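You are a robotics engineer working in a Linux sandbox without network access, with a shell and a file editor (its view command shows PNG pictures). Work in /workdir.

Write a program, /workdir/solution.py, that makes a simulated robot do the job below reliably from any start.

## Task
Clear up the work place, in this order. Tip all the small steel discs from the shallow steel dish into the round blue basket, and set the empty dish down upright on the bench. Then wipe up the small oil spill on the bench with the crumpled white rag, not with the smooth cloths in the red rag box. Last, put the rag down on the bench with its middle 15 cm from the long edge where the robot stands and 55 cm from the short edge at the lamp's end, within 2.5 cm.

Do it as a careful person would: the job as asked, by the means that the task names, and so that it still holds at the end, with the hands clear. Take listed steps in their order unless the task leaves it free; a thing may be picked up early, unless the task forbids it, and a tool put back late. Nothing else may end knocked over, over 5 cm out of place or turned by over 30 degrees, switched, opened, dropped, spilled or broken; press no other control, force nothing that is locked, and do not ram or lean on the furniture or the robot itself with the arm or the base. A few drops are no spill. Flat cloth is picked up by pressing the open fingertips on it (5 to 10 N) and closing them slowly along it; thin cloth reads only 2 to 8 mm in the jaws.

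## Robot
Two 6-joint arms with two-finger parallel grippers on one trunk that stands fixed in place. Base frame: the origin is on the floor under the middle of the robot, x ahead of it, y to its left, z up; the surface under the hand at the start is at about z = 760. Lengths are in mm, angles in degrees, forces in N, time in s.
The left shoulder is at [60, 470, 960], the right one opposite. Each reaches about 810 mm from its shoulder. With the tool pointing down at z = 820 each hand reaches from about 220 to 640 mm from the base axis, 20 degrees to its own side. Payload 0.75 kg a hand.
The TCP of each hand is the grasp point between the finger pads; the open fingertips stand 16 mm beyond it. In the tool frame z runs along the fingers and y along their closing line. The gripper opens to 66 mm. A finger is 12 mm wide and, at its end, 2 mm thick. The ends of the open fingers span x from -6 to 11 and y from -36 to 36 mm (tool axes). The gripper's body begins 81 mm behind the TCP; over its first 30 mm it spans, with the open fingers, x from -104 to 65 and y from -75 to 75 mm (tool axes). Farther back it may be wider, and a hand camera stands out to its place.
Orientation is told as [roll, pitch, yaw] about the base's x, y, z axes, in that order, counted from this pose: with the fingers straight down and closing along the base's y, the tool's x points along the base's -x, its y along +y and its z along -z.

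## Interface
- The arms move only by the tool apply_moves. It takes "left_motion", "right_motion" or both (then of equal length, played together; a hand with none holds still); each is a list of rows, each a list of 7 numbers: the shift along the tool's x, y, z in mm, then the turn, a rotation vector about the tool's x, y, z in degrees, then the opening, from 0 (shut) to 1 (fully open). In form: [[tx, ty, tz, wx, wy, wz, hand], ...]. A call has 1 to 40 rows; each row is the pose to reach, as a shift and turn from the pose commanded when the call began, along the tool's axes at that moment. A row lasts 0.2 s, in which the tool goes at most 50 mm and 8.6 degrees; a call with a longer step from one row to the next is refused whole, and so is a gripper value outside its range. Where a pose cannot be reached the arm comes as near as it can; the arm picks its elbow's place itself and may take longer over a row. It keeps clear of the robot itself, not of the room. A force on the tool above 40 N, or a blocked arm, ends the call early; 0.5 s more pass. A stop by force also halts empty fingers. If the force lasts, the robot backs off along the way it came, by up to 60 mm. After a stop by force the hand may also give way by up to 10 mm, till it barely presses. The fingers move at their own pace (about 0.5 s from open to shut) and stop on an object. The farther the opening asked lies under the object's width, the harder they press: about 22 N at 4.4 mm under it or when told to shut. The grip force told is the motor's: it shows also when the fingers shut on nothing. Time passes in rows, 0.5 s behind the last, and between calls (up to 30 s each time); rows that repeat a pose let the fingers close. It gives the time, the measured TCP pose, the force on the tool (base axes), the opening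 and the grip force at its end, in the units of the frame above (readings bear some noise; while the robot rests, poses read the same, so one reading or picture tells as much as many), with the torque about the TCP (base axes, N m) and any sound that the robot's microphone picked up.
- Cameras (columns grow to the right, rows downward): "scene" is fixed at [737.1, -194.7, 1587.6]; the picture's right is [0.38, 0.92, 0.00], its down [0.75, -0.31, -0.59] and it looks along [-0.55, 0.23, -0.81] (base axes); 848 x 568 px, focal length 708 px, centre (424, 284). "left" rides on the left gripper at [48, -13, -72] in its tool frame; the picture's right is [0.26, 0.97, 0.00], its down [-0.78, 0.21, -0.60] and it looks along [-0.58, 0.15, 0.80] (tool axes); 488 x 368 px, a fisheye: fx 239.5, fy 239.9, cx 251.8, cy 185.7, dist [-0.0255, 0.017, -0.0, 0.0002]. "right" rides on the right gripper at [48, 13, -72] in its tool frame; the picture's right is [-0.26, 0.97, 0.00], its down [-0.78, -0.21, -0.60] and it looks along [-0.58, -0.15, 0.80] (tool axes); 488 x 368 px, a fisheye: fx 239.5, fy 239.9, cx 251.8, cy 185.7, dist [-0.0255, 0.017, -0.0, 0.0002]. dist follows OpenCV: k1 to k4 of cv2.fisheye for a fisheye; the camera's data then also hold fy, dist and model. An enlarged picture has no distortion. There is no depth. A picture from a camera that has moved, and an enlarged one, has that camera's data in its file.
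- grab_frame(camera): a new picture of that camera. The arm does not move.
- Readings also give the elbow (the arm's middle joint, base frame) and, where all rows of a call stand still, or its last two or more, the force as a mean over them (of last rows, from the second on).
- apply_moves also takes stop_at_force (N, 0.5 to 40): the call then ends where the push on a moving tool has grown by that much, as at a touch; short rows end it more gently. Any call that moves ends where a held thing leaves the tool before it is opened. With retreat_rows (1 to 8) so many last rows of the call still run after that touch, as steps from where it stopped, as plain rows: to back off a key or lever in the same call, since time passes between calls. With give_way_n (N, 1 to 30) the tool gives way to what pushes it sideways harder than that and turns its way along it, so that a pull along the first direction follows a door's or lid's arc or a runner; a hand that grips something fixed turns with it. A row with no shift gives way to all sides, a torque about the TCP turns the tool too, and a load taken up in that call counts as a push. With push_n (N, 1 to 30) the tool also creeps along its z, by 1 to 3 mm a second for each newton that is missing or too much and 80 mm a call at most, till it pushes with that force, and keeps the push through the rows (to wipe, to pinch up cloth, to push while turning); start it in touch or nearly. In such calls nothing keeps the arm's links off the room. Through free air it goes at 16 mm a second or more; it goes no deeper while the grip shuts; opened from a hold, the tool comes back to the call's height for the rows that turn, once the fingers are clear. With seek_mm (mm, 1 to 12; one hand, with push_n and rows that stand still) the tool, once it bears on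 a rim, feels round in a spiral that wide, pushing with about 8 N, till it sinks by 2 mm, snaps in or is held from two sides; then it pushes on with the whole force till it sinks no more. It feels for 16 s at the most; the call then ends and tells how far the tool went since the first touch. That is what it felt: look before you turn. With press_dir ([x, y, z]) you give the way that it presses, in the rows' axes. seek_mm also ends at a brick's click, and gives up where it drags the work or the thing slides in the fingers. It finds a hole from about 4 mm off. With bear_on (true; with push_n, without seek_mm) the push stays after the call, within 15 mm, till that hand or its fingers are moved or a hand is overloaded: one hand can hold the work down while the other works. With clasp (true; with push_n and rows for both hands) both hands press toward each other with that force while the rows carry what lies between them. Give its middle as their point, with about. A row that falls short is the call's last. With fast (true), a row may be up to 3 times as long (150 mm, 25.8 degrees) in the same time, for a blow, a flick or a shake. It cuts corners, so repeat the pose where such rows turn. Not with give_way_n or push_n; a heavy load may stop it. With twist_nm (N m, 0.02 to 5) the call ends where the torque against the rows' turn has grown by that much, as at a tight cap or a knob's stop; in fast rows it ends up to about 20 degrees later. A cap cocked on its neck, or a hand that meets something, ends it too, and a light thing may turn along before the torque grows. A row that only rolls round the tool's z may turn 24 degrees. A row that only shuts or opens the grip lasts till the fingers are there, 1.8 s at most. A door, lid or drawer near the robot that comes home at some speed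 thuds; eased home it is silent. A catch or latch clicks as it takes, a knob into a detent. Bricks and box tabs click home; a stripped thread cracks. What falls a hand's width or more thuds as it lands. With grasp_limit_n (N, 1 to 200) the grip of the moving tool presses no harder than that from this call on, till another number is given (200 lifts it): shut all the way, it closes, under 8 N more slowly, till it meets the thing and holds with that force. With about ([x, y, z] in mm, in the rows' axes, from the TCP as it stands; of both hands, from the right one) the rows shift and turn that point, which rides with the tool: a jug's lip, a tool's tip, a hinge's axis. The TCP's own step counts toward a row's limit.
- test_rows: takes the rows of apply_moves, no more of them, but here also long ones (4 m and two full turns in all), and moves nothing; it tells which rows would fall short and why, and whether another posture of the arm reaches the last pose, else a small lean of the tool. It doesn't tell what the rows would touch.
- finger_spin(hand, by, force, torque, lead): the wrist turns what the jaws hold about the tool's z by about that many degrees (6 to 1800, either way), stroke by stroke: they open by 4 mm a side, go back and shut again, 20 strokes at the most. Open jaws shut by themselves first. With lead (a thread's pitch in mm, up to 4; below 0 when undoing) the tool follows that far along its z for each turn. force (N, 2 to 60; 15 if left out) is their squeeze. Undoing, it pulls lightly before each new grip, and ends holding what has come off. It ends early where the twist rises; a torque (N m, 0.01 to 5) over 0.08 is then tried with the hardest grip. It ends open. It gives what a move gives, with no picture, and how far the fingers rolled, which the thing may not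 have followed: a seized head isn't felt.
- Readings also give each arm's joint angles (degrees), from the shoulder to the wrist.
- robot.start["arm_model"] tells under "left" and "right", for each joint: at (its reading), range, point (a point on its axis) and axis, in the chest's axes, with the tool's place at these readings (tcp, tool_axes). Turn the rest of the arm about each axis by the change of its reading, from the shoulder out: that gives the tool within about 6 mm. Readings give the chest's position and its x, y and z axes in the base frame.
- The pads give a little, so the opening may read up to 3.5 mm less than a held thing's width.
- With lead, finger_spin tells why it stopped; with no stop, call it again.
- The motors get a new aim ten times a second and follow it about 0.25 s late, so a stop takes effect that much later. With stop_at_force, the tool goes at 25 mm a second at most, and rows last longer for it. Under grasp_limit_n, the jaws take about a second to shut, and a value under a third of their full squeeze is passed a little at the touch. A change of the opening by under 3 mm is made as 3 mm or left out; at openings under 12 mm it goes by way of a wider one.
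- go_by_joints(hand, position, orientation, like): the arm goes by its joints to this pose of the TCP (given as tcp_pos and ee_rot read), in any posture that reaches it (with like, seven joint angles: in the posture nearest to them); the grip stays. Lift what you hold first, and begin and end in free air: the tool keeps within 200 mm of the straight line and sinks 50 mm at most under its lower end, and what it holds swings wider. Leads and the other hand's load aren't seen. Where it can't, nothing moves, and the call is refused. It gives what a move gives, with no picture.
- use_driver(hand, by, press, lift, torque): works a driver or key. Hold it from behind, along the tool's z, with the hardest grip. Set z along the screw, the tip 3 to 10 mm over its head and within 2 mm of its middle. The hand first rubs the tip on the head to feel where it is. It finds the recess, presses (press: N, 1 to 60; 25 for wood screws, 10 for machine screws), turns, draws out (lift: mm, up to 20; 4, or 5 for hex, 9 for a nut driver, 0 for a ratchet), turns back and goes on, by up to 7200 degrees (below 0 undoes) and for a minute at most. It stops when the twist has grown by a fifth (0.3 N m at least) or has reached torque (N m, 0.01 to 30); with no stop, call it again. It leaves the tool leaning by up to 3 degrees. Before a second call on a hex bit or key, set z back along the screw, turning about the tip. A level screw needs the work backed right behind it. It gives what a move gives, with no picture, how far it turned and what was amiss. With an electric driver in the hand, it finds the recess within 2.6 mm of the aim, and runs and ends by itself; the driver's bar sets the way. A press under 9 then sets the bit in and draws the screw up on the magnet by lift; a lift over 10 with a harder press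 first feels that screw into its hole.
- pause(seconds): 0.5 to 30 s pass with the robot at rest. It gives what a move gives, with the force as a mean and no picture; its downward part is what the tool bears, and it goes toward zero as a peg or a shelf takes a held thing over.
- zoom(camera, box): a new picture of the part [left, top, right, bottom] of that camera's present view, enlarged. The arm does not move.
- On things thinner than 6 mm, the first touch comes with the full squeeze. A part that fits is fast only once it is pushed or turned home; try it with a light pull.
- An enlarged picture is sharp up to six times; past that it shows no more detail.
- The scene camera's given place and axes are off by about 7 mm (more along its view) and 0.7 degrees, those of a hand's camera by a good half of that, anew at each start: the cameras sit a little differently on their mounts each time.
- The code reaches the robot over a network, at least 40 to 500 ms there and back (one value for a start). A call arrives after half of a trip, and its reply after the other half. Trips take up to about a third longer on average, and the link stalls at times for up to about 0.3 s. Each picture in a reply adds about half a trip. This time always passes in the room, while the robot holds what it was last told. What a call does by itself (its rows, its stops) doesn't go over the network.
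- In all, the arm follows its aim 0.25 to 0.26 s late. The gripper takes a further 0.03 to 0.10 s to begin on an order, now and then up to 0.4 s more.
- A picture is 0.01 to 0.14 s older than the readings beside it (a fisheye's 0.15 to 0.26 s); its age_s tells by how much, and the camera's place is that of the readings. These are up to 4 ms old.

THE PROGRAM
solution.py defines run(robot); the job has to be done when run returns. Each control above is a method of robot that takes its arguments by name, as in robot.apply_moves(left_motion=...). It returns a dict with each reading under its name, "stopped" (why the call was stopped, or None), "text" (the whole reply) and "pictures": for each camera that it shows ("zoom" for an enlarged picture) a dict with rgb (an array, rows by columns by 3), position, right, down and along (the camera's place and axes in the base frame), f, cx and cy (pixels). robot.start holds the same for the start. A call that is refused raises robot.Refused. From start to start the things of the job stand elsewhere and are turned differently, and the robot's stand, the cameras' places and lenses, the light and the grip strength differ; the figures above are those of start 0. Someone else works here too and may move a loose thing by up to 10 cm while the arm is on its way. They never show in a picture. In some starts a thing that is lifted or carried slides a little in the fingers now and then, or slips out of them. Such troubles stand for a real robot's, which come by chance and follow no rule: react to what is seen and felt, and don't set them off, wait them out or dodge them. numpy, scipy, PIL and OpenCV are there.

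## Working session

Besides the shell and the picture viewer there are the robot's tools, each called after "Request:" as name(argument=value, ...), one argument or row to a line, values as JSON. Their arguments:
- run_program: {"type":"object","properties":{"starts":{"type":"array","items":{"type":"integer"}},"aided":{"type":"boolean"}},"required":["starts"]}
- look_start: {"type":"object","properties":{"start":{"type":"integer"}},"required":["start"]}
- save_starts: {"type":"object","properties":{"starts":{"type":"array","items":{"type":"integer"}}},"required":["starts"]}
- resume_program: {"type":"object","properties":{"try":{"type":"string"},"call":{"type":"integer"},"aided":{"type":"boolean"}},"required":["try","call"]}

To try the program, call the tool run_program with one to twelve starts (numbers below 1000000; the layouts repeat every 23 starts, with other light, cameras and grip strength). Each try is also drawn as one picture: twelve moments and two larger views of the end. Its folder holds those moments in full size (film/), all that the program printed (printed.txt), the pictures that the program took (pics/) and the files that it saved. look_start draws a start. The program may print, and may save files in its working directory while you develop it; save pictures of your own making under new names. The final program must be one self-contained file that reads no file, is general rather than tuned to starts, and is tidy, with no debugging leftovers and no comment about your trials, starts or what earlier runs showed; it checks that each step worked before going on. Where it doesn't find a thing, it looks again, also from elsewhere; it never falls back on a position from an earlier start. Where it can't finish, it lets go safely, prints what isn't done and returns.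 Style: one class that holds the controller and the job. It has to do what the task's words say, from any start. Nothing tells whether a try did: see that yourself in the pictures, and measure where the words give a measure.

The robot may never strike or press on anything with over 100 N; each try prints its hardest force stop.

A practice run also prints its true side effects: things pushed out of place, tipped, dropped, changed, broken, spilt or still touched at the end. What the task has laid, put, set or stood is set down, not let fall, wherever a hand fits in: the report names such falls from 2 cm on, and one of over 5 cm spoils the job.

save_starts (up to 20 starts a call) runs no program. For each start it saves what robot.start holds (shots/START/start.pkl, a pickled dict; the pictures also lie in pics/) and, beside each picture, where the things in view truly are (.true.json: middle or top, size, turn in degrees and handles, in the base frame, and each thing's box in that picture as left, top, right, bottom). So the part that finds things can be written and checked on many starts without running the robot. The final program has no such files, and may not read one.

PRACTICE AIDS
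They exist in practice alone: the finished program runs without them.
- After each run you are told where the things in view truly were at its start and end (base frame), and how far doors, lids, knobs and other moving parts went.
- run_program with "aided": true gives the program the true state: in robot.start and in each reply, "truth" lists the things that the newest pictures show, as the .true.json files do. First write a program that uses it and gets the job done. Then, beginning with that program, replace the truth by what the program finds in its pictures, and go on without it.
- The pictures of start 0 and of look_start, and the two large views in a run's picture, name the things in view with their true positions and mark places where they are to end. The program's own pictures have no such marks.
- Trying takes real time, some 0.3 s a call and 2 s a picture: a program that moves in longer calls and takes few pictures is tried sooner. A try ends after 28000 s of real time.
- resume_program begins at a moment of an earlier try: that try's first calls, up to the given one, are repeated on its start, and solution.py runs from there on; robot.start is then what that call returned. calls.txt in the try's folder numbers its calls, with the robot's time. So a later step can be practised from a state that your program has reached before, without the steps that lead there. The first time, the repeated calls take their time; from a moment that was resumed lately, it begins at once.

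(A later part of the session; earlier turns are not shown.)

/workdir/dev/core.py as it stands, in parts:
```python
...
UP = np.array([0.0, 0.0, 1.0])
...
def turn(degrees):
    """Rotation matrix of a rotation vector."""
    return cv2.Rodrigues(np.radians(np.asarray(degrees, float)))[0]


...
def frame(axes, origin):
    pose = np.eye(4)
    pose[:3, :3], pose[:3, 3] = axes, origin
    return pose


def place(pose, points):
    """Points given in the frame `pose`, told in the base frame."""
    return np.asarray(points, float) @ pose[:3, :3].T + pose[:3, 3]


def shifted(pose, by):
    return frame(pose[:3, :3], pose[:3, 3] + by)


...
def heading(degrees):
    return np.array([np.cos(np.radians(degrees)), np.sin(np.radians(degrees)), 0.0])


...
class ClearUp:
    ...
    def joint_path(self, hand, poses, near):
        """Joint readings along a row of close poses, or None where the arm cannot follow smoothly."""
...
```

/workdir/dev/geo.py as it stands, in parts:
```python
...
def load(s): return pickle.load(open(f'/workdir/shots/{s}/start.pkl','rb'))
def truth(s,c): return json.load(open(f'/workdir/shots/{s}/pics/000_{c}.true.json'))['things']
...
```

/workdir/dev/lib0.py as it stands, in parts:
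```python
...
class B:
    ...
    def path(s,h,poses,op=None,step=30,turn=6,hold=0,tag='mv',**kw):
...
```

View /workdir/dev/t.png

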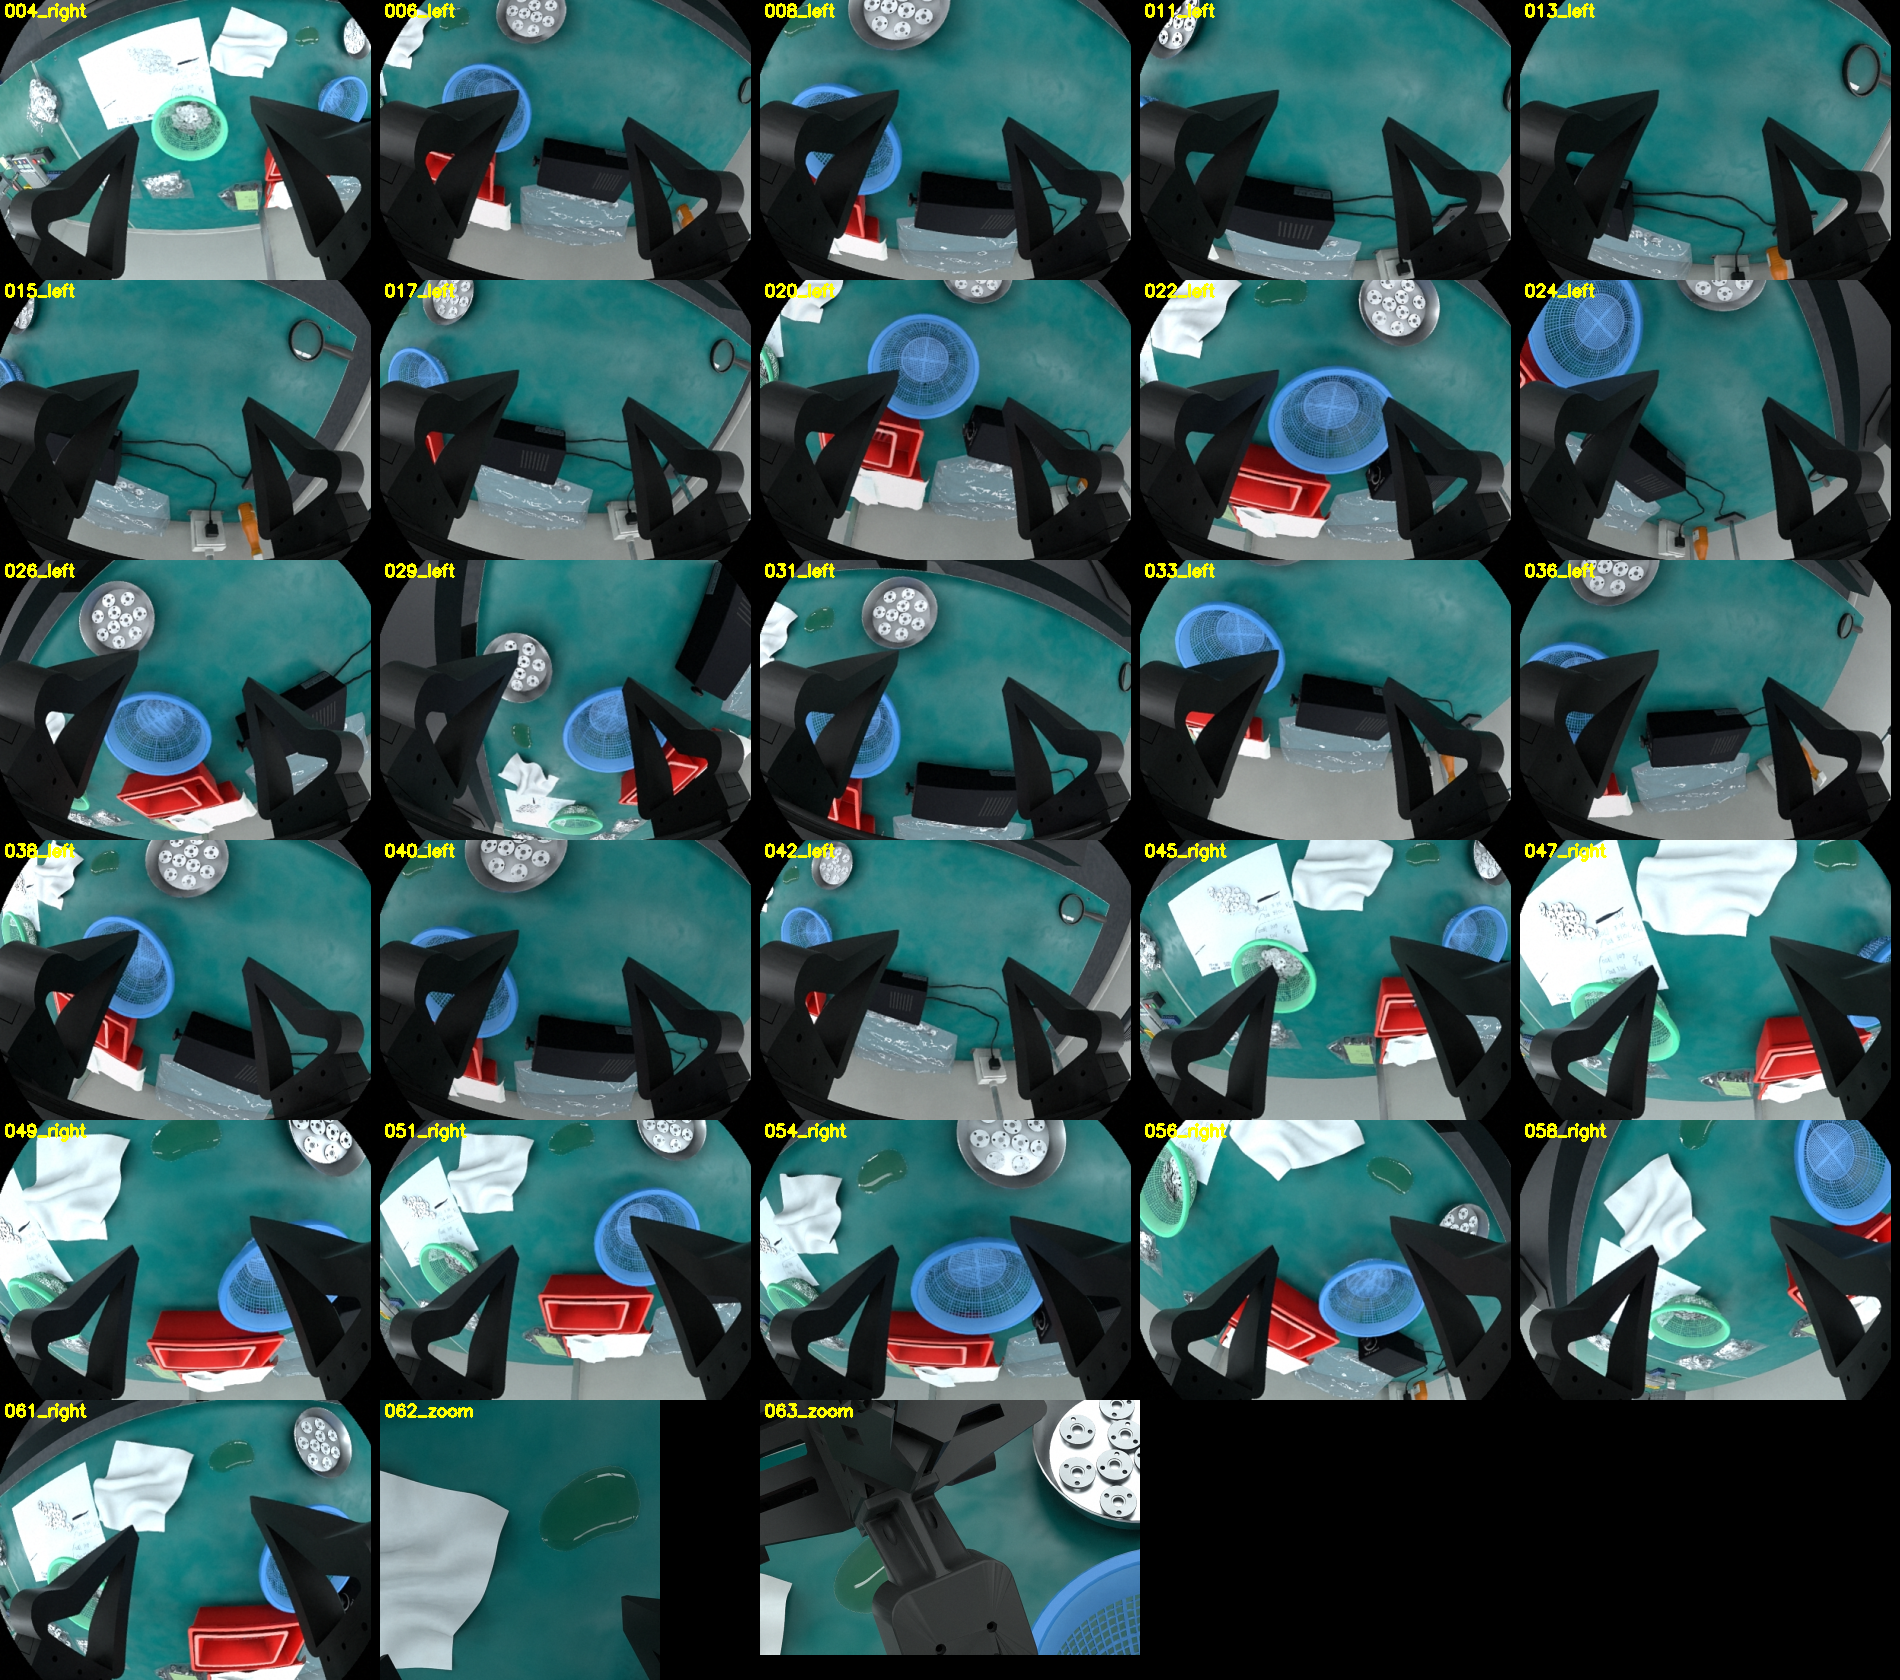

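```bash
cd /workdir; python3 - <<'E'
import pickle,numpy as np
L=pickle.load(open('runs/004_start0/log.pkl','rb'))
for i,r in enumerate(L):
    if 'time_s' in r and i: print(i,r.get('tag'),r['left_tcp_pos'],r['left_ee_rot'],r['right_tcp_pos'],r['right_ee_rot'])
import json
print(json.dumps(L[0]['arm_model']['left'])[:1500])
E
python3 - <<'E'
import sys; sys.path.insert(0,'/workdir/dev')
from geo import *
for s in range(23):
    T={x['name']:x for c in('scene','left','right') for x in truth(s,c) if 'centre' in x}
    off=np.array(T['blue basket']['centre'][:2])-[445,40]
    print(s,off,'dish rel',np.array(T['steel sample dish']['centre'][:2])-off, 'rag', (np.array(T['white rag']['centre'][:2])-off) if 'white rag' in T else None, len([x for x in truth(s,'left') if x['name']=='sample disc']))
E
```

```text
1 mv [315.1, 161.8, 1073.0] [0.5, 0.5, -0.1] [276.4, -86.2, 1081.6] [-0.5, 0.4, 0.1]
2 go [315.0, 161.7, 1072.5] [0.5, 0.5, -0.1] [302.3, -297.6, 1072.3] [-1.0, 1.6, 0.0]
4 go [348.9, 149.5, 999.2] [0.3, 0.4, -0.1] [302.0, -298.1, 1071.9] [-1.0, 1.6, -0.1]
6 go [348.7, 149.4, 899.3] [0.3, 0.4, -0.1] [301.9, -298.3, 1071.7] [-1.0, 1.6, -0.1]
8 go [348.6, 299.4, 889.9] [1.0, 1.8, -0.1] [301.8, -298.4, 1071.6] [-1.0, 1.6, -0.1]
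10 go [348.8, 448.8, 892.2] [0.2, 1.8, -0.1] [301.7, -298.5, 1071.6] [-1.0, 1.6, -0.1]
12 go [348.4, 449.9, 987.9] [0.2, 2.2, -0.1] [301.6, -298.7, 1071.5] [-1.0, 1.6, -0.1]
14 go [348.3, 303.0, 995.2] [0.3, 0.7, -0.1] [301.5, -298.8, 1071.5] [-0.9, 1.6, -0.1]
16 go [400.2, 52.0, 992.8] [0.8, 0.7, -0.2] [301.6, -298.8, 1071.7] [-0.9, 1.6, -0.1]
18 go [350.8, 1.0, 916.6] [0.5, 0.4, -0.2] [301.5, -298.9, 1071.7] [-0.9, 1.6, -0.1]
20 go [348.8, 149.5, 933.4] [2.4, -0.1, 44.3] [301.5, -298.9, 1071.8] [-0.9, 1.6, -0.1]
22 go [349.0, 150.8, 933.5] [0.1, 2.2, -44.7] [301.4, -299.0, 1071.9] [-0.9, 1.5, -0.1]
24 go [349.4, 150.6, 933.6] [-1.4, 1.6, -89.5] [301.4, -299.0, 1071.9] [-0.9, 1.5, -0.1]
26 go [347.7, 151.8, 944.5] [0.5, 20.5, -0.2] [301.3, -299.1, 1072.0] [-0.8, 1.5, -0.1]
28 go [349.6, 150.8, 934.5] [1.6, -18.3, -0.2] [301.3, -299.1, 1072.1] [-0.8, 1.5, -0.1]
30 go [347.9, 151.6, 944.3] [20.7, 0.4, 0.0] [301.2, -299.2, 1072.2] [-0.8, 1.5, -0.1]
32 go [349.1, 150.5, 934.1] [-18.2, 1.7, -0.2] [301.1, -299.1, 1072.3] [-0.8, 1.4, -0.1]
34 go [347.8, 153.1, 895.2] [0.4, 0.8, 0.1] [301.0, -299.2, 1072.4] [-0.8, 1.4, -0.1]
36 go [333.8, 346.7, 1071.9] [0.6, 1.3, 0.1] [301.0, -299.1, 1072.5] [-0.8, 1.4, -0.1]
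38 go [333.3, 347.2, 1071.6] [0.6, 1.4, 0.1] [347.5, -204.4, 995.9] [-0.7, 1.0, 0.0]
40 go [333.1, 347.4, 1071.5] [0.7, 1.4, 0.1] [350.4, -200.9, 880.6] [-0.1, 0.3, 0.0]
42 go [332.9, 347.6, 1071.5] [0.7, 1.4, 0.1] [348.9, -54.2, 874.0] [-0.6, 0.6, 0.1]
44 go [332.8, 347.7, 1071.4] [0.7, 1.4, 0.1] [350.8, -51.3, 970.2] [-2.6, 2.0, 0.0]
46 go [332.4, 347.7, 1071.7] [0.7, 1.5, 0.1] [329.0, 25.2, 892.7] [-1.2, 0.9, 0.0]
48 go [332.3, 347.8, 1071.8] [0.7, 1.5, 0.1] [348.6, -99.5, 929.3] [-0.2, 2.6, 44.7]
50 go [332.1, 348.0, 1071.8] [0.7, 1.5, 0.2] [349.0, -100.6, 928.6] [-2.6, -0.2, -44.6]
52 go [332.0, 348.1, 1071.9] [0.7, 1.5, 0.2] [348.0, -101.5, 943.8] [-0.9, 20.3, -0.5]
{"at": [50.34, 8.6, 0.0, 74.85, 0.11, 97.24, 50.24], "range": [[-175.0, 175.0], [-104.0, 70.0], [0.0, 0.0], [2.0, 178.0], [-175.0, 175.0], [-105.0, 126.0], [-175.0, 175.0]], "point": [[60.0, 470.0, -48.0], [60.0, 470.0, 0.0], [60.0, 470.0, 0.0], [126.2, 390.1, 287.7], [253.0, 237.2, 310.6], [316.4, 160.7, 322.0], [315.4, 161.5, 217.2]], "axis": [[0.0, 0.0, -1.0], [0.7699, 0.6382, 0.0], [0.0, 0.0, 0.0], [0.7699, 0.6382, 0.0], [-0.634, 0.7649, -0.1141], [0.77, 0.638, -0.0019], [0.0091, -0.0081, 0.9999]], "slides": [false, false, false, false, false, false, false], "tcp": [314.7, 162.3, 122.2], "tool_axes": [[-1.0, 0.0012, 0.0083], [0.0013, 1.0, 0.008], [-0.0083, 0.008, -0.9999]]}
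0 [0. 0.] dish rel [278.  94.] rag [ 313. -197.] 10
1 [0. 0.] dish rel [273. 178.] rag [ 313. -197.] 10
2 [0. 0.] dish rel [268. 134.] rag [ 313. -197.] 10
3 [0. 0.] dish rel [261. 132.] rag [ 313. -197.] 10
4 [0. 0.] dish rel [308. 223.] rag [ 313. -197.] 10
5 [0. 0.] dish rel [319. 213.] rag [ 313. -197.] 10
6 [0. 0.] dish rel [364. 205.] rag [ 313. -197.] 10
7 [0. 0.] dish rel [265. 200.] rag [ 313. -197.] 10
8 [0. 0.] dish rel [286. 165.] rag [ 313. -197.] 10
9 [50. 50.] dish rel [324. 213.] rag [ 313. -197.] 10
10 [0. 0.] dish rel [304. 212.] rag [ 313. -197.] 10
11 [0. 0.] dish rel [275. 154.] rag [ 313. -197.] 10
12 [100.   0.] dish rel [288. 129.] rag [ 313. -197.] 10
13 [0. 0.] dish rel [260.  78.] rag [ 313. -197.] 10
14 [ 0. 50.] dish rel [338. 229.] rag [ 313. -197.] 10
15 [50.  0.] dish rel [371. 211.] rag [ 313. -197.] 10
16 [0. 0.] dish rel [271. 137.] rag [ 313. -197.] 10
17 [0. 0.] dish rel [273. 157.] rag [ 313. -197.] 10
18 [100.   0.] dish rel [329. 225.] rag [ 313. -197.] 10
19 [50. 50.] dish rel [247.  83.] rag [ 313. -197.] 10
20 [ 0. 50.] dish rel [249. 143.] rag [ 313. -197.] 10
21 [ 0. 50.] dish rel [340. 221.] rag [ 313. -197.] 10
22 [0. 0.] dish rel [336. 215.] rag [ 313. -197.] 10
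```

```bash
cd /workdir/dev; cat > t_pour.py <<'E'
from core import *
from geo import load
import time
np.set_printoptions(precision=0,suppress=True,linewidth=200)
j=ClearUp(SimpleNamespace(start=load(0)))
F=25
z=np.array([-np.sin(np.radians(F)),0,-np.cos(np.radians(F))]); x=np.array([0,1.,0])
GRIP=frame(np.c_[x,np.cross(z,x),z],np.array([48.5,0,9])-16*z)
HULL=np.array([[a,b,-81] for a in(-35,35) for b in(-75,75)]+[[-104,b,c] for b in(-25,25) for c in(-81,-111)]+[[78,b,c] for b in(-35,10) for c in (-60,-95)]+[[a,b,-205] for a in(-40,40) for b in(-40,40)])
DISH=np.array([[*(r*heading(a)[:2]),h] for a in range(0,360,30) for r,h in((45,0),(55,23))])
def pose(b,beta,gam,th,ahead=5):
    axes=turn(np.cross(UP,heading(gam))*th)@turn(UP*(gam-beta))
    lip=55*heading(beta)+23*UP
    d=frame(axes,np.r_[b,0]+ahead*heading(gam)-axes@lip)
    t=d@GRIP
    up=max(850-place(t,HULL)[:,2].min(),842-place(d,DISH)[:,2].min())
    return shifted(t,UP*up),up
for b in([445,40],[545,40],[495,90],[445,-40],[600,0]):
  print('basket',b)
  for beta in(90,110,130,150):
    for gam in(120,140,160,180,200):
        for th0 in(0,10,20,30,40,50,None):
            if th0 is None: break
            P=[pose(np.array(b,float),beta,gam,th) for th in range(th0,121,5)]
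            path=j.joint_path('left',[p for p,_ in P],None)
            if path is not None: break
        if th0 is not None:
            path=np.array(path); print('  ',beta,gam,'th0',th0,'lip',np.array([P[i][1] for i in(0,-9,-5,-3,-1)]),'step',np.abs(np.diff(path,axis=0)).max().round(),path[0],path[-1],'minx',min(place(p,HULL)[:,0].min() for p,_ in P).round())
E
time python3 t_pour.py
```

```text
basket [445, 40]
   90 120 th0 30 lip [857. 864. 890. 906. 939.] step 10.0 [ 33.  55.  43.  38.  71. -42.] [  26.   47.   93.  127.   94. -158.] minx 393.0
   90 180 th0 50 lip [849. 864. 890. 906. 939.] step 14.0 [  46.   24.  108. -113.   13.  142.] [  56.   36.  119. -155.   95.  155.] minx 216.0
   90 200 th0 0 lip [865. 864. 890. 906. 939.] step 14.0 [36. 32. 85. 20. 44. 44.] [  66.   40.  108. -130.   98.  139.] minx 193.0
   110 200 th0 0 lip [865. 841. 864. 881. 905.] step 13.0 [32. 38. 74. 25. 57. 20.] [  70.   40.  106. -121.   93.  119.] minx 178.0
   130 160 th0 30 lip [857. 841. 841. 851. 872.] step 10.0 [ 37.  49.  47.  15.  67. -32.] [ 51.  32. 126.  12. -81. -52.] minx 222.0
   130 180 th0 10 lip [863. 841. 841. 851. 872.] step 21.0 [33. 59. 30. 19. 86. -9.] [  65.   35.  118. -135.   83.  114.] minx 187.0
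   130 200 th0 0 lip [865. 841. 841. 851. 872.] step 10.0 [30. 48. 55. 26. 74.  4.] [  73.   42.  100. -111.   90.   97.] minx 171.0
   150 180 th0 30 lip [857. 842. 842. 842. 854.] step 13.0 [ 39.  51.  40.   5.  76. -25.] [  70.   36.  112. -122.   80.   89.] minx 179.0
   150 200 th0 10 lip [863. 842. 842. 842. 854.] step 8.0 [33. 57. 34. 17. 87. -9.] [  74.   45.   90. -101.   90.   71.] minx 171.0
basket [545, 40]
   90 140 th0 40 lip [853. 864. 890. 906. 939.] step 14.0 [ 28.  57.  41.  41.  55. -38.] [  25.   49.   87.  142.   83. -165.] minx 437.0
   90 200 th0 0 lip [865. 864. 890. 906. 939.] step 15.0 [30. 50. 53. 18. 60. 43.] [  55.   46.   95. -140.   88.  139.] minx 293.0
   110 200 th0 10 lip [863. 841. 864. 881. 905.] step 13.0 [30. 54. 42. 16. 66. 23.] [  58.   45.   95. -131.   83.  118.] minx 278.0
   130 200 th0 30 lip [857. 841. 841. 851. 872.] step 11.0 [34. 52. 40.  1. 65.  9.] [  61.   47.   89. -119.   80.   94.] minx 271.0
   150 180 th0 50 lip [849. 842. 842. 842. 854.] step 16.0 [ 38.  55.  32.  -8.  64. -25.] [  57.   41.  100. -132.   70.   88.] minx 279.0
   150 200 th0 50 lip [849. 842. 842. 842. 854.] step 8.0 [ 41.  52.  38. -19.  66.  -0.] [  63.   51.   78. -108.   81.   68.] minx 271.0
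basket [495, 90]
   90 120 th0 30 lip [857. 864. 890. 906. 939.] step 14.0 [ 27.  64.  26.  37.  82. -43.] [  18.   50.   84.  122.   96. -151.] minx 443.0
   90 180 th0 50 lip [849. 864. 890. 906. 939.] step 8.0 [ 36.  25. 107.  35.  -7. -12.] [ 44.  35. 121.  14. -94. -20.] minx 266.0
   90 200 th0 0 lip [865. 864. 890. 906. 939.] step 19.0 [28. 35. 80. 22. 48. 36.] [  56.   38.  113. -138.   96.  145.] minx 243.0
   110 200 th0 0 lip [865. 841. 864. 881. 905.] step 16.0 [25. 42. 66. 26. 63. 15.] [  60.   37.  112. -129.   91.  125.] minx 228.0
   130 200 th0 0 lip [865. 841. 841. 851. 872.] step 12.0 [24. 55. 42. 25. 82.  0.] [  64.   39.  107. -118.   87.  103.] minx 221.0
   150 180 th0 30 lip [857. 842. 842. 842. 854.] step 17.0 [ 32.  56.  29.   6.  81. -31.] [  59.   33.  117. -132.   78.   94.] minx 229.0
   150 200 th0 20 lip [860. 842. 842. 842. 854.] step 9.0 [ 29.  53.  37.  10.  82. -14.] [  66.   42.   98. -107.   86.   77.] minx 221.0
basket [445, -40]
   90 120 th0 50 lip [849. 864. 890. 906. 939.] step 12.0 [ 37.  55.  50.  56.  52. -62.] [  34.   52.   80.  133.   85. -157.] minx 393.0
   90 180 th0 0 lip [865. 864. 890. 906. 939.] step 23.0 [40. 53. 46. 21. 66. 34.] [  62.   42.  102. -150.   87.  148.] minx 216.0
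   90 200 th0 0 lip [865. 864. 890. 906. 939.] step 10.0 [43. 42. 67. 15. 49. 56.] [  70.   49.   88. -128.   92.  129.] minx 193.0
   110 160 th0 30 lip [857. 841. 864. 881. 905.] step 10.0 [ 42.  52.  44.  17.  57. -10.] [ 54.  38. 110.   9. -78. -35.] minx 244.0
   110 180 th0 10 lip [863. 841. 864. 881. 905.] step 20.0 [40. 59. 32. 18. 74. 15.] [  66.   41.  104. -141.   81.  127.] minx 200.0
   110 200 th0 0 lip [865. 841. 864. 881. 905.] step 9.0 [39. 49. 54. 22. 63. 32.] [  73.   49.   85. -119.   89.  108.] minx 178.0
   130 180 th0 30 lip [857. 841. 841. 851. 872.] step 15.0 [44. 54. 36.  5. 67. -2.] [  70.   42.  100. -130.   78.  104.] minx 187.0
   130 200 th0 10 lip [863. 841. 841. 851. 872.] step 8.0 [40. 57. 35. 15. 75. 16.] [  75.   52.   77. -109.   87.   84.] minx 171.0
   150 160 th0 50 lip [849. 842. 842. 842. 854.] step 24.0 [ 49.  54.  34.  -2.  62. -36.] [  64.   37.  108. -146.   69.   97.] minx 203.0
   150 180 th0 50 lip [849. 842. 842. 842. 854.] step 10.0 [ 51.  49.  43. -15.  61. -10.] [  73.   45.   92. -117.   76.   77.] minx 179.0
   150 200 th0 40 lip [853. 842. 842. 842. 854.] step 7.0 [ 50.  54.  33. -13.  76.   7.] [  77.   58.   62. -100.   89.   57.] minx 171.0
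basket [600, 0]
   90 200 th0 20 lip [860. 864. 890. 906. 939.] step 13.0 [36. 60. 32. -1. 56. 52.] [  52.   55.   75. -141.   78.  133.] minx 348.0
   110 200 th0 40 lip [853. 841. 864. 881. 905.] step 12.0 [ 39.  56.  38. -15.  50.  36.] [  55.   54.   74. -131.   74.  111.] minx 333.0
real	0m7.406s
user	0m7.397s
sys	0m0.088s
```

```bash
cd /workdir/dev; python3 - <<'E'
s=open('t_pour.py').read()
s=s.replace("for beta in(90,110,130,150)","for beta in(-90,-105,-120,-135)").replace("for gam in(120,140,160,180,200)","for gam in(40,55,70,85,100)").replace("range(th0,121,5)","range(th0,116,5)").replace("(0,-9,-5,-3,-1)","(0,-8,-4,-2,-1)")
s=s.replace("'minx',min(place(p,HULL)[:,0].min() for p,_ in P).round()","'min j5',np.abs(path[:,4]).min().round(),'wrist',place(P[-1][0],[0,0,-205])")
open('t_pour2.py','w').write(s)
E
time python3 t_pour2.py
```

```text
basket [445, 40]
   -90 40 th0 0 lip [865. 887. 918. 934. 942.] step 10.0 [54. 26. 96. -3. 33. 96.] [ 24.  48.  84. 108. 104.  61.] min j5 33.0 wrist [505. 275. 913.]
   -90 55 th0 0 lip [865. 887. 918. 934. 942.] step 11.0 [ 58.  29.  90. -15.  39. 123.] [ 27.  40. 101. 119.  97.  47.] min j5 30.0 wrist [442. 283. 913.]
   -90 70 th0 0 lip [865. 887. 918. 934. 942.] step 18.0 [ 61.  34.  81. -22.  48. 144.] [ 32.  35. 113. 135.  91.  35.] min j5 20.0 wrist [379. 274. 913.]
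   -90 85 th0 50 lip [849. 887. 918. 934. 942.] step 12.0 [ 51.  24. 108. 118.  12.  35.] [ 41.  32. 121. 155.  88.  23.] min j5 12.0 wrist [321. 249. 913.]
   -105 40 th0 0 lip [865. 863. 894. 912. 920.] step 9.0 [ 59.  27.  94. -16.  37. 125.] [ 23.  48.  81. 102. 102.  76.] min j5 36.0 wrist [520. 282. 924.]
   -105 55 th0 0 lip [865. 863. 894. 912. 920.] step 11.0 [ 62.  32.  84. -23.  47. 145.] [ 25.  40.  99. 112.  93.  63.] min j5 33.0 wrist [455. 293. 924.]
   -105 70 th0 0 lip [865. 863. 894. 912. 920.] step 17.0 [ 64.  40.  71. -25.  58. 160.] [ 30.  34. 113. 128.  86.  51.] min j5 23.0 wrist [389. 287. 924.]
   -120 40 th0 0 lip [865. 842. 866. 884. 893.] step 8.0 [ 63.  30.  88. -24.  45. 147.] [ 22.  51.  74.  96. 101.  93.] min j5 43.0 wrist [540. 280. 928.]
   -120 55 th0 0 lip [865. 842. 866. 884. 893.] step 9.0 [ 65.  38.  75. -26.  57. 162.] [ 23.  41.  95. 105.  91.  80.] min j5 39.0 wrist [475. 296. 928.]
   -120 70 th0 30 lip [857. 842. 866. 884. 893.] step 14.0 [ 56.  30.  82.   0.  41. 162.] [ 27.  34. 111. 120.  83.  67.] min j5 29.0 wrist [407. 295. 928.]
   -135 40 th0 0 lip [865. 840. 840. 853. 863.] step 7.0 [ 65.  35.  79. -26.  56. 163.] [ 22.  56.  64.  90. 102. 110.] min j5 52.0 wrist [564. 271. 925.]
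   -135 55 th0 20 lip [860. 840. 840. 853. 863.] step 8.0 [ 59.  35.  72.  -7.  56. 165.] [22. 45. 88. 98. 91. 97.] min j5 48.0 wrist [500. 294. 925.]
   -135 70 th0 40 lip [852. 840. 840. 853. 863.] step 11.0 [ 53.  31.  78.  11.  45. 169.] [ 25.  37. 105. 112.  82.  84.] min j5 37.0 wrist [433. 299. 925.]
basket [545, 40]
   -90 55 th0 0 lip [865. 887. 918. 934. 942.] step 8.0 [ 49.  40.  71.  -8.  45. 108.] [ 22.  53.  73. 116.  93.  63.] min j5 42.0 wrist [542. 283. 913.]
   -90 70 th0 0 lip [865. 887. 918. 934. 942.] step 11.0 [ 52.  46.  60. -16.  54. 129.] [ 26.  45.  90. 129.  86.  47.] min j5 32.0 wrist [479. 274. 913.]
   -90 85 th0 0 lip [865. 887. 918. 934. 942.] step 22.0 [ 54.  56.  41. -20.  68. 144.] [ 32.  41. 101. 147.  80.  33.] min j5 18.0 wrist [421. 249. 913.]
   -105 55 th0 0 lip [865. 863. 894. 912. 920.] step 8.0 [ 52.  43.  65. -17.  52. 130.] [ 20.  53.  70. 110.  91.  79.] min j5 45.0 wrist [555. 293. 924.]
   -105 70 th0 0 lip [865. 863. 894. 912. 920.] step 11.0 [ 55.  52.  47. -21.  65. 146.] [ 24.  44.  89. 122.  82.  64.] min j5 35.0 wrist [489. 287. 924.]
   -105 85 th0 10 lip [863. 863. 894. 912. 920.] step 20.0 [ 54.  58.  35. -17.  70. 159.] [ 30.  39. 102. 141.  76.  49.] min j5 20.0 wrist [427. 264. 924.]
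   -120 55 th0 0 lip [865. 842. 866. 884. 893.] step 7.0 [ 55.  49.  54. -21.  62. 148.] [ 19.  56.  63. 103.  90.  97.] min j5 52.0 wrist [575. 296. 928.]
   -120 70 th0 10 lip [863. 842. 866. 884. 893.] step 10.0 [ 54.  56.  37. -15.  71. 159.] [ 22.  46.  86. 114.  80.  81.] min j5 41.0 wrist [507. 295. 928.]
   -120 85 th0 40 lip [853. 842. 866. 884. 893.] step 17.0 [ 47.  42.  61.   6.  43. 167.] [ 27.  39. 100. 132.  72.  66.] min j5 26.0 wrist [442. 277. 928.]
   -135 55 th0 0 lip [865. 840. 840. 853. 863.] step 6.0 [ 57.  60.  33. -23.  78. 160.] [ 19.  62.  51.  96.  92. 116.] min j5 62.0 wrist [600. 294. 925.]
   -135 70 th0 30 lip [856. 840. 840. 853. 863.] step 8.0 [ 49.  53.  38.   2.  68. 168.] [ 20.  50.  78. 106.  80. 100.] min j5 49.0 wrist [533. 299. 925.]
basket [495, 90]
   -90 40 th0 0 lip [865. 887. 918. 934. 942.] step 9.0 [45. 25. 98.  4. 33. 82.] [ 17.  53.  74. 105. 108.  68.] min j5 33.0 wrist [555. 325. 913.]
   -90 55 th0 0 lip [865. 887. 918. 934. 942.] step 10.0 [ 49.  27.  93. -10.  36. 112.] [ 18.  44.  94. 113. 100.  54.] min j5 33.0 wrist [492. 333. 913.]
   -90 70 th0 0 lip [865. 887. 918. 934. 942.] step 14.0 [ 53.  32.  85. -20.  43. 135.] [ 22.  37. 108. 126.  93.  41.] min j5 26.0 wrist [429. 324. 913.]
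   -90 85 th0 50 lip [849. 887. 918. 934. 942.] step 10.0 [ 40.  24. 108. 102.  19.  44.] [ 29.  33. 118. 145.  89.  28.] min j5 19.0 wrist [371. 299. 913.]
   -105 40 th0 0 lip [865. 863. 894. 912. 920.] step 10.0 [ 50.  25.  97. -11.  34. 112.] [ 16.  54.  70.  99. 106.  83.] min j5 34.0 wrist [570. 332. 924.]
   -105 55 th0 0 lip [865. 863. 894. 912. 920.] step 9.0 [ 54.  30.  89. -20.  42. 137.] [ 17.  44.  91. 107.  97.  69.] min j5 36.0 wrist [505. 343. 924.]
   -105 70 th0 0 lip [865. 863. 894. 912. 920.] step 13.0 [ 56.  36.  77. -24.  53. 154.] [ 20.  36. 107. 120.  89.  57.] min j5 28.0 wrist [439. 337. 924.]
   -105 85 th0 0 lip [865. 863. 894. 912. 920.] step 25.0 [ 57.  45.  62. -25.  65. 166.] [ 27.  31. 119. 139.  84.  44.] min j5 16.0 wrist [377. 314. 924.]
   -120 40 th0 0 lip [865. 842. 866. 884. 893.] step 9.0 [ 54.  28.  93. -21.  40. 138.] [ 15.  57.  62.  94. 106. 100.] min j5 40.0 wrist [590. 330. 928.]
   -120 55 th0 0 lip [865. 842. 866. 884. 893.] step 8.0 [ 57.  34.  81. -25.  51. 155.] [ 16.  46.  86. 100.  95.  86.] min j5 42.0 wrist [525. 346. 928.]
   -120 70 th0 0 lip [865. 842. 866. 884. 893.] step 11.0 [ 58.  42.  66. -26.  64. 168.] [ 18.  37. 104. 113.  86.  73.] min j5 34.0 wrist [457. 345. 928.]
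   -120 85 th0 40 lip [853. 842. 866. 884. 893.] step 19.0 [ 47.  28.  86.   7.  32. 165.] [ 24.  32. 117. 131.  80.  61.] min j5 22.0 wrist [392. 327. 928.]
   -135 40 th0 0 lip [865. 840. 840. 853. 863.] step 7.0 [ 57.  32.  85. -26.  50. 157.] [ 16.  63.  49.  90. 108. 118.] min j5 49.0 wrist [614. 321. 925.]
   -135 55 th0 10 lip [863. 840. 840. 853. 863.] step 7.0 [ 55.  36.  73. -16.  58. 164.] [ 15.  50.  78.  94.  96. 103.] min j5 51.0 wrist [550. 344. 925.]
   -135 70 th0 30 lip [856. 840. 840. 853. 863.] step 9.0 [ 49.  34.  73.   2.  53. 168.] [ 17.  41.  98. 105.  86.  90.] min j5 43.0 wrist [483. 349. 925.]
basket [445, -40]
   -90 40 th0 0 lip [865. 887. 918. 934. 942.] step 8.0 [ 59.  37.  76.  -6.  43. 103.] [ 32.  54.  71. 114.  96.  65.] min j5 42.0 wrist [505. 195. 913.]
   -90 55 th0 0 lip [865. 887. 918. 934. 942.] step 11.0 [ 63.  42.  67. -15.  50. 125.] [ 36.  46.  89. 125.  88.  50.] min j5 34.0 wrist [442. 203. 913.]
   -90 70 th0 0 lip [865. 887. 918. 934. 942.] step 19.0 [ 65.  50.  52. -20.  62. 142.] [ 41.  40. 101. 142.  83.  36.] min j5 21.0 wrist [379. 194. 913.]
   -105 40 th0 0 lip [865. 863. 894. 912. 920.] step 8.0 [ 63.  40.  71. -16.  48. 127.] [ 31.  55.  68. 107.  94.  82.] min j5 45.0 wrist [520. 202. 924.]
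   -105 55 th0 0 lip [865. 863. 894. 912. 920.] step 10.0 [ 66.  47.  57. -21.  59. 144.] [ 34.  45.  88. 118.  85.  66.] min j5 37.0 wrist [455. 213. 924.]
   -105 70 th0 0 lip [865. 863. 894. 912. 920.] step 18.0 [ 67.  61.  30. -23.  77. 155.] [ 39.  39. 102. 136.  78.  52.] min j5 23.0 wrist [389. 207. 924.]
   -120 40 th0 0 lip [865. 842. 866. 884. 893.] step 7.0 [ 66.  44.  62. -21.  57. 146.] [ 30.  58.  60. 101.  94.  99.] min j5 52.0 wrist [540. 200. 928.]
   -120 55 th0 0 lip [865. 842. 866. 884. 893.] step 9.0 [ 68.  56.  39. -23.  74. 158.] [ 32.  47.  84. 111.  83.  83.] min j5 43.0 wrist [475. 216. 928.]
   -120 70 th0 30 lip [857. 842. 866. 884. 893.] step 14.0 [ 61.  45.  55.  -3.  53. 168.] [ 37.  39. 100. 128.  75.  69.] min j5 29.0 wrist [407. 215. 928.]
   -135 55 th0 20 lip [860. 840. 840. 853. 863.] step 8.0 [ 63.  54.  36.  -7.  73. 167.] [ 31.  51.  76. 103.  83. 102.] min j5 52.0 wrist [500. 214. 925.]
   -135 70 th0 50 lip [848. 840. 840. 853. 863.] step 12.0 [ 55.  40.  63.  20.  45. 167.] [ 35.  42.  94. 119.  74.  87.] min j5 37.0 wrist [433. 219. 925.]
basket [600, 0]
   -90 70 th0 20 lip [860. 887. 918. 934. 942.] step 9.0 [ 45.  56.  39.   8.  54. 116.] [ 27.  56.  68. 128.  77.  56.] min j5 41.0 wrist [534. 234. 913.]
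   -90 85 th0 30 lip [857. 887. 918. 934. 942.] step 16.0 [ 45.  55.  43.   6.  44. 134.] [ 33.  50.  81. 146.  71.  39.] min j5 24.0 wrist [476. 209. 913.]
   -105 70 th0 30 lip [856. 863. 894. 912. 920.] step 9.0 [ 44.  58.  35.  11.  56. 132.] [ 25.  55.  67. 121.  75.  74.] min j5 43.0 wrist [544. 247. 924.]
   -105 85 th0 40 lip [852. 863. 894. 912. 920.] step 17.0 [ 45.  55.  42.  10.  44. 149.] [ 31.  48.  82. 139.  67.  56.] min j5 26.0 wrist [482. 224. 924.]
   -120 70 th0 50 lip [849. 842. 866. 884. 893.] step 8.0 [ 39.  56.  38.  30.  55. 139.] [ 24.  57.  61. 113.  74.  93.] min j5 49.0 wrist [562. 255. 928.]
   -120 85 th0 50 lip [849. 842. 866. 884. 893.] step 14.0 [ 43.  56.  38.  17.  47. 161.] [ 29.  48.  80. 130.  65.  74.] min j5 31.0 wrist [497. 237. 928.]
real	0m5.173s
user	0m5.269s
sys	0m0.071s
```

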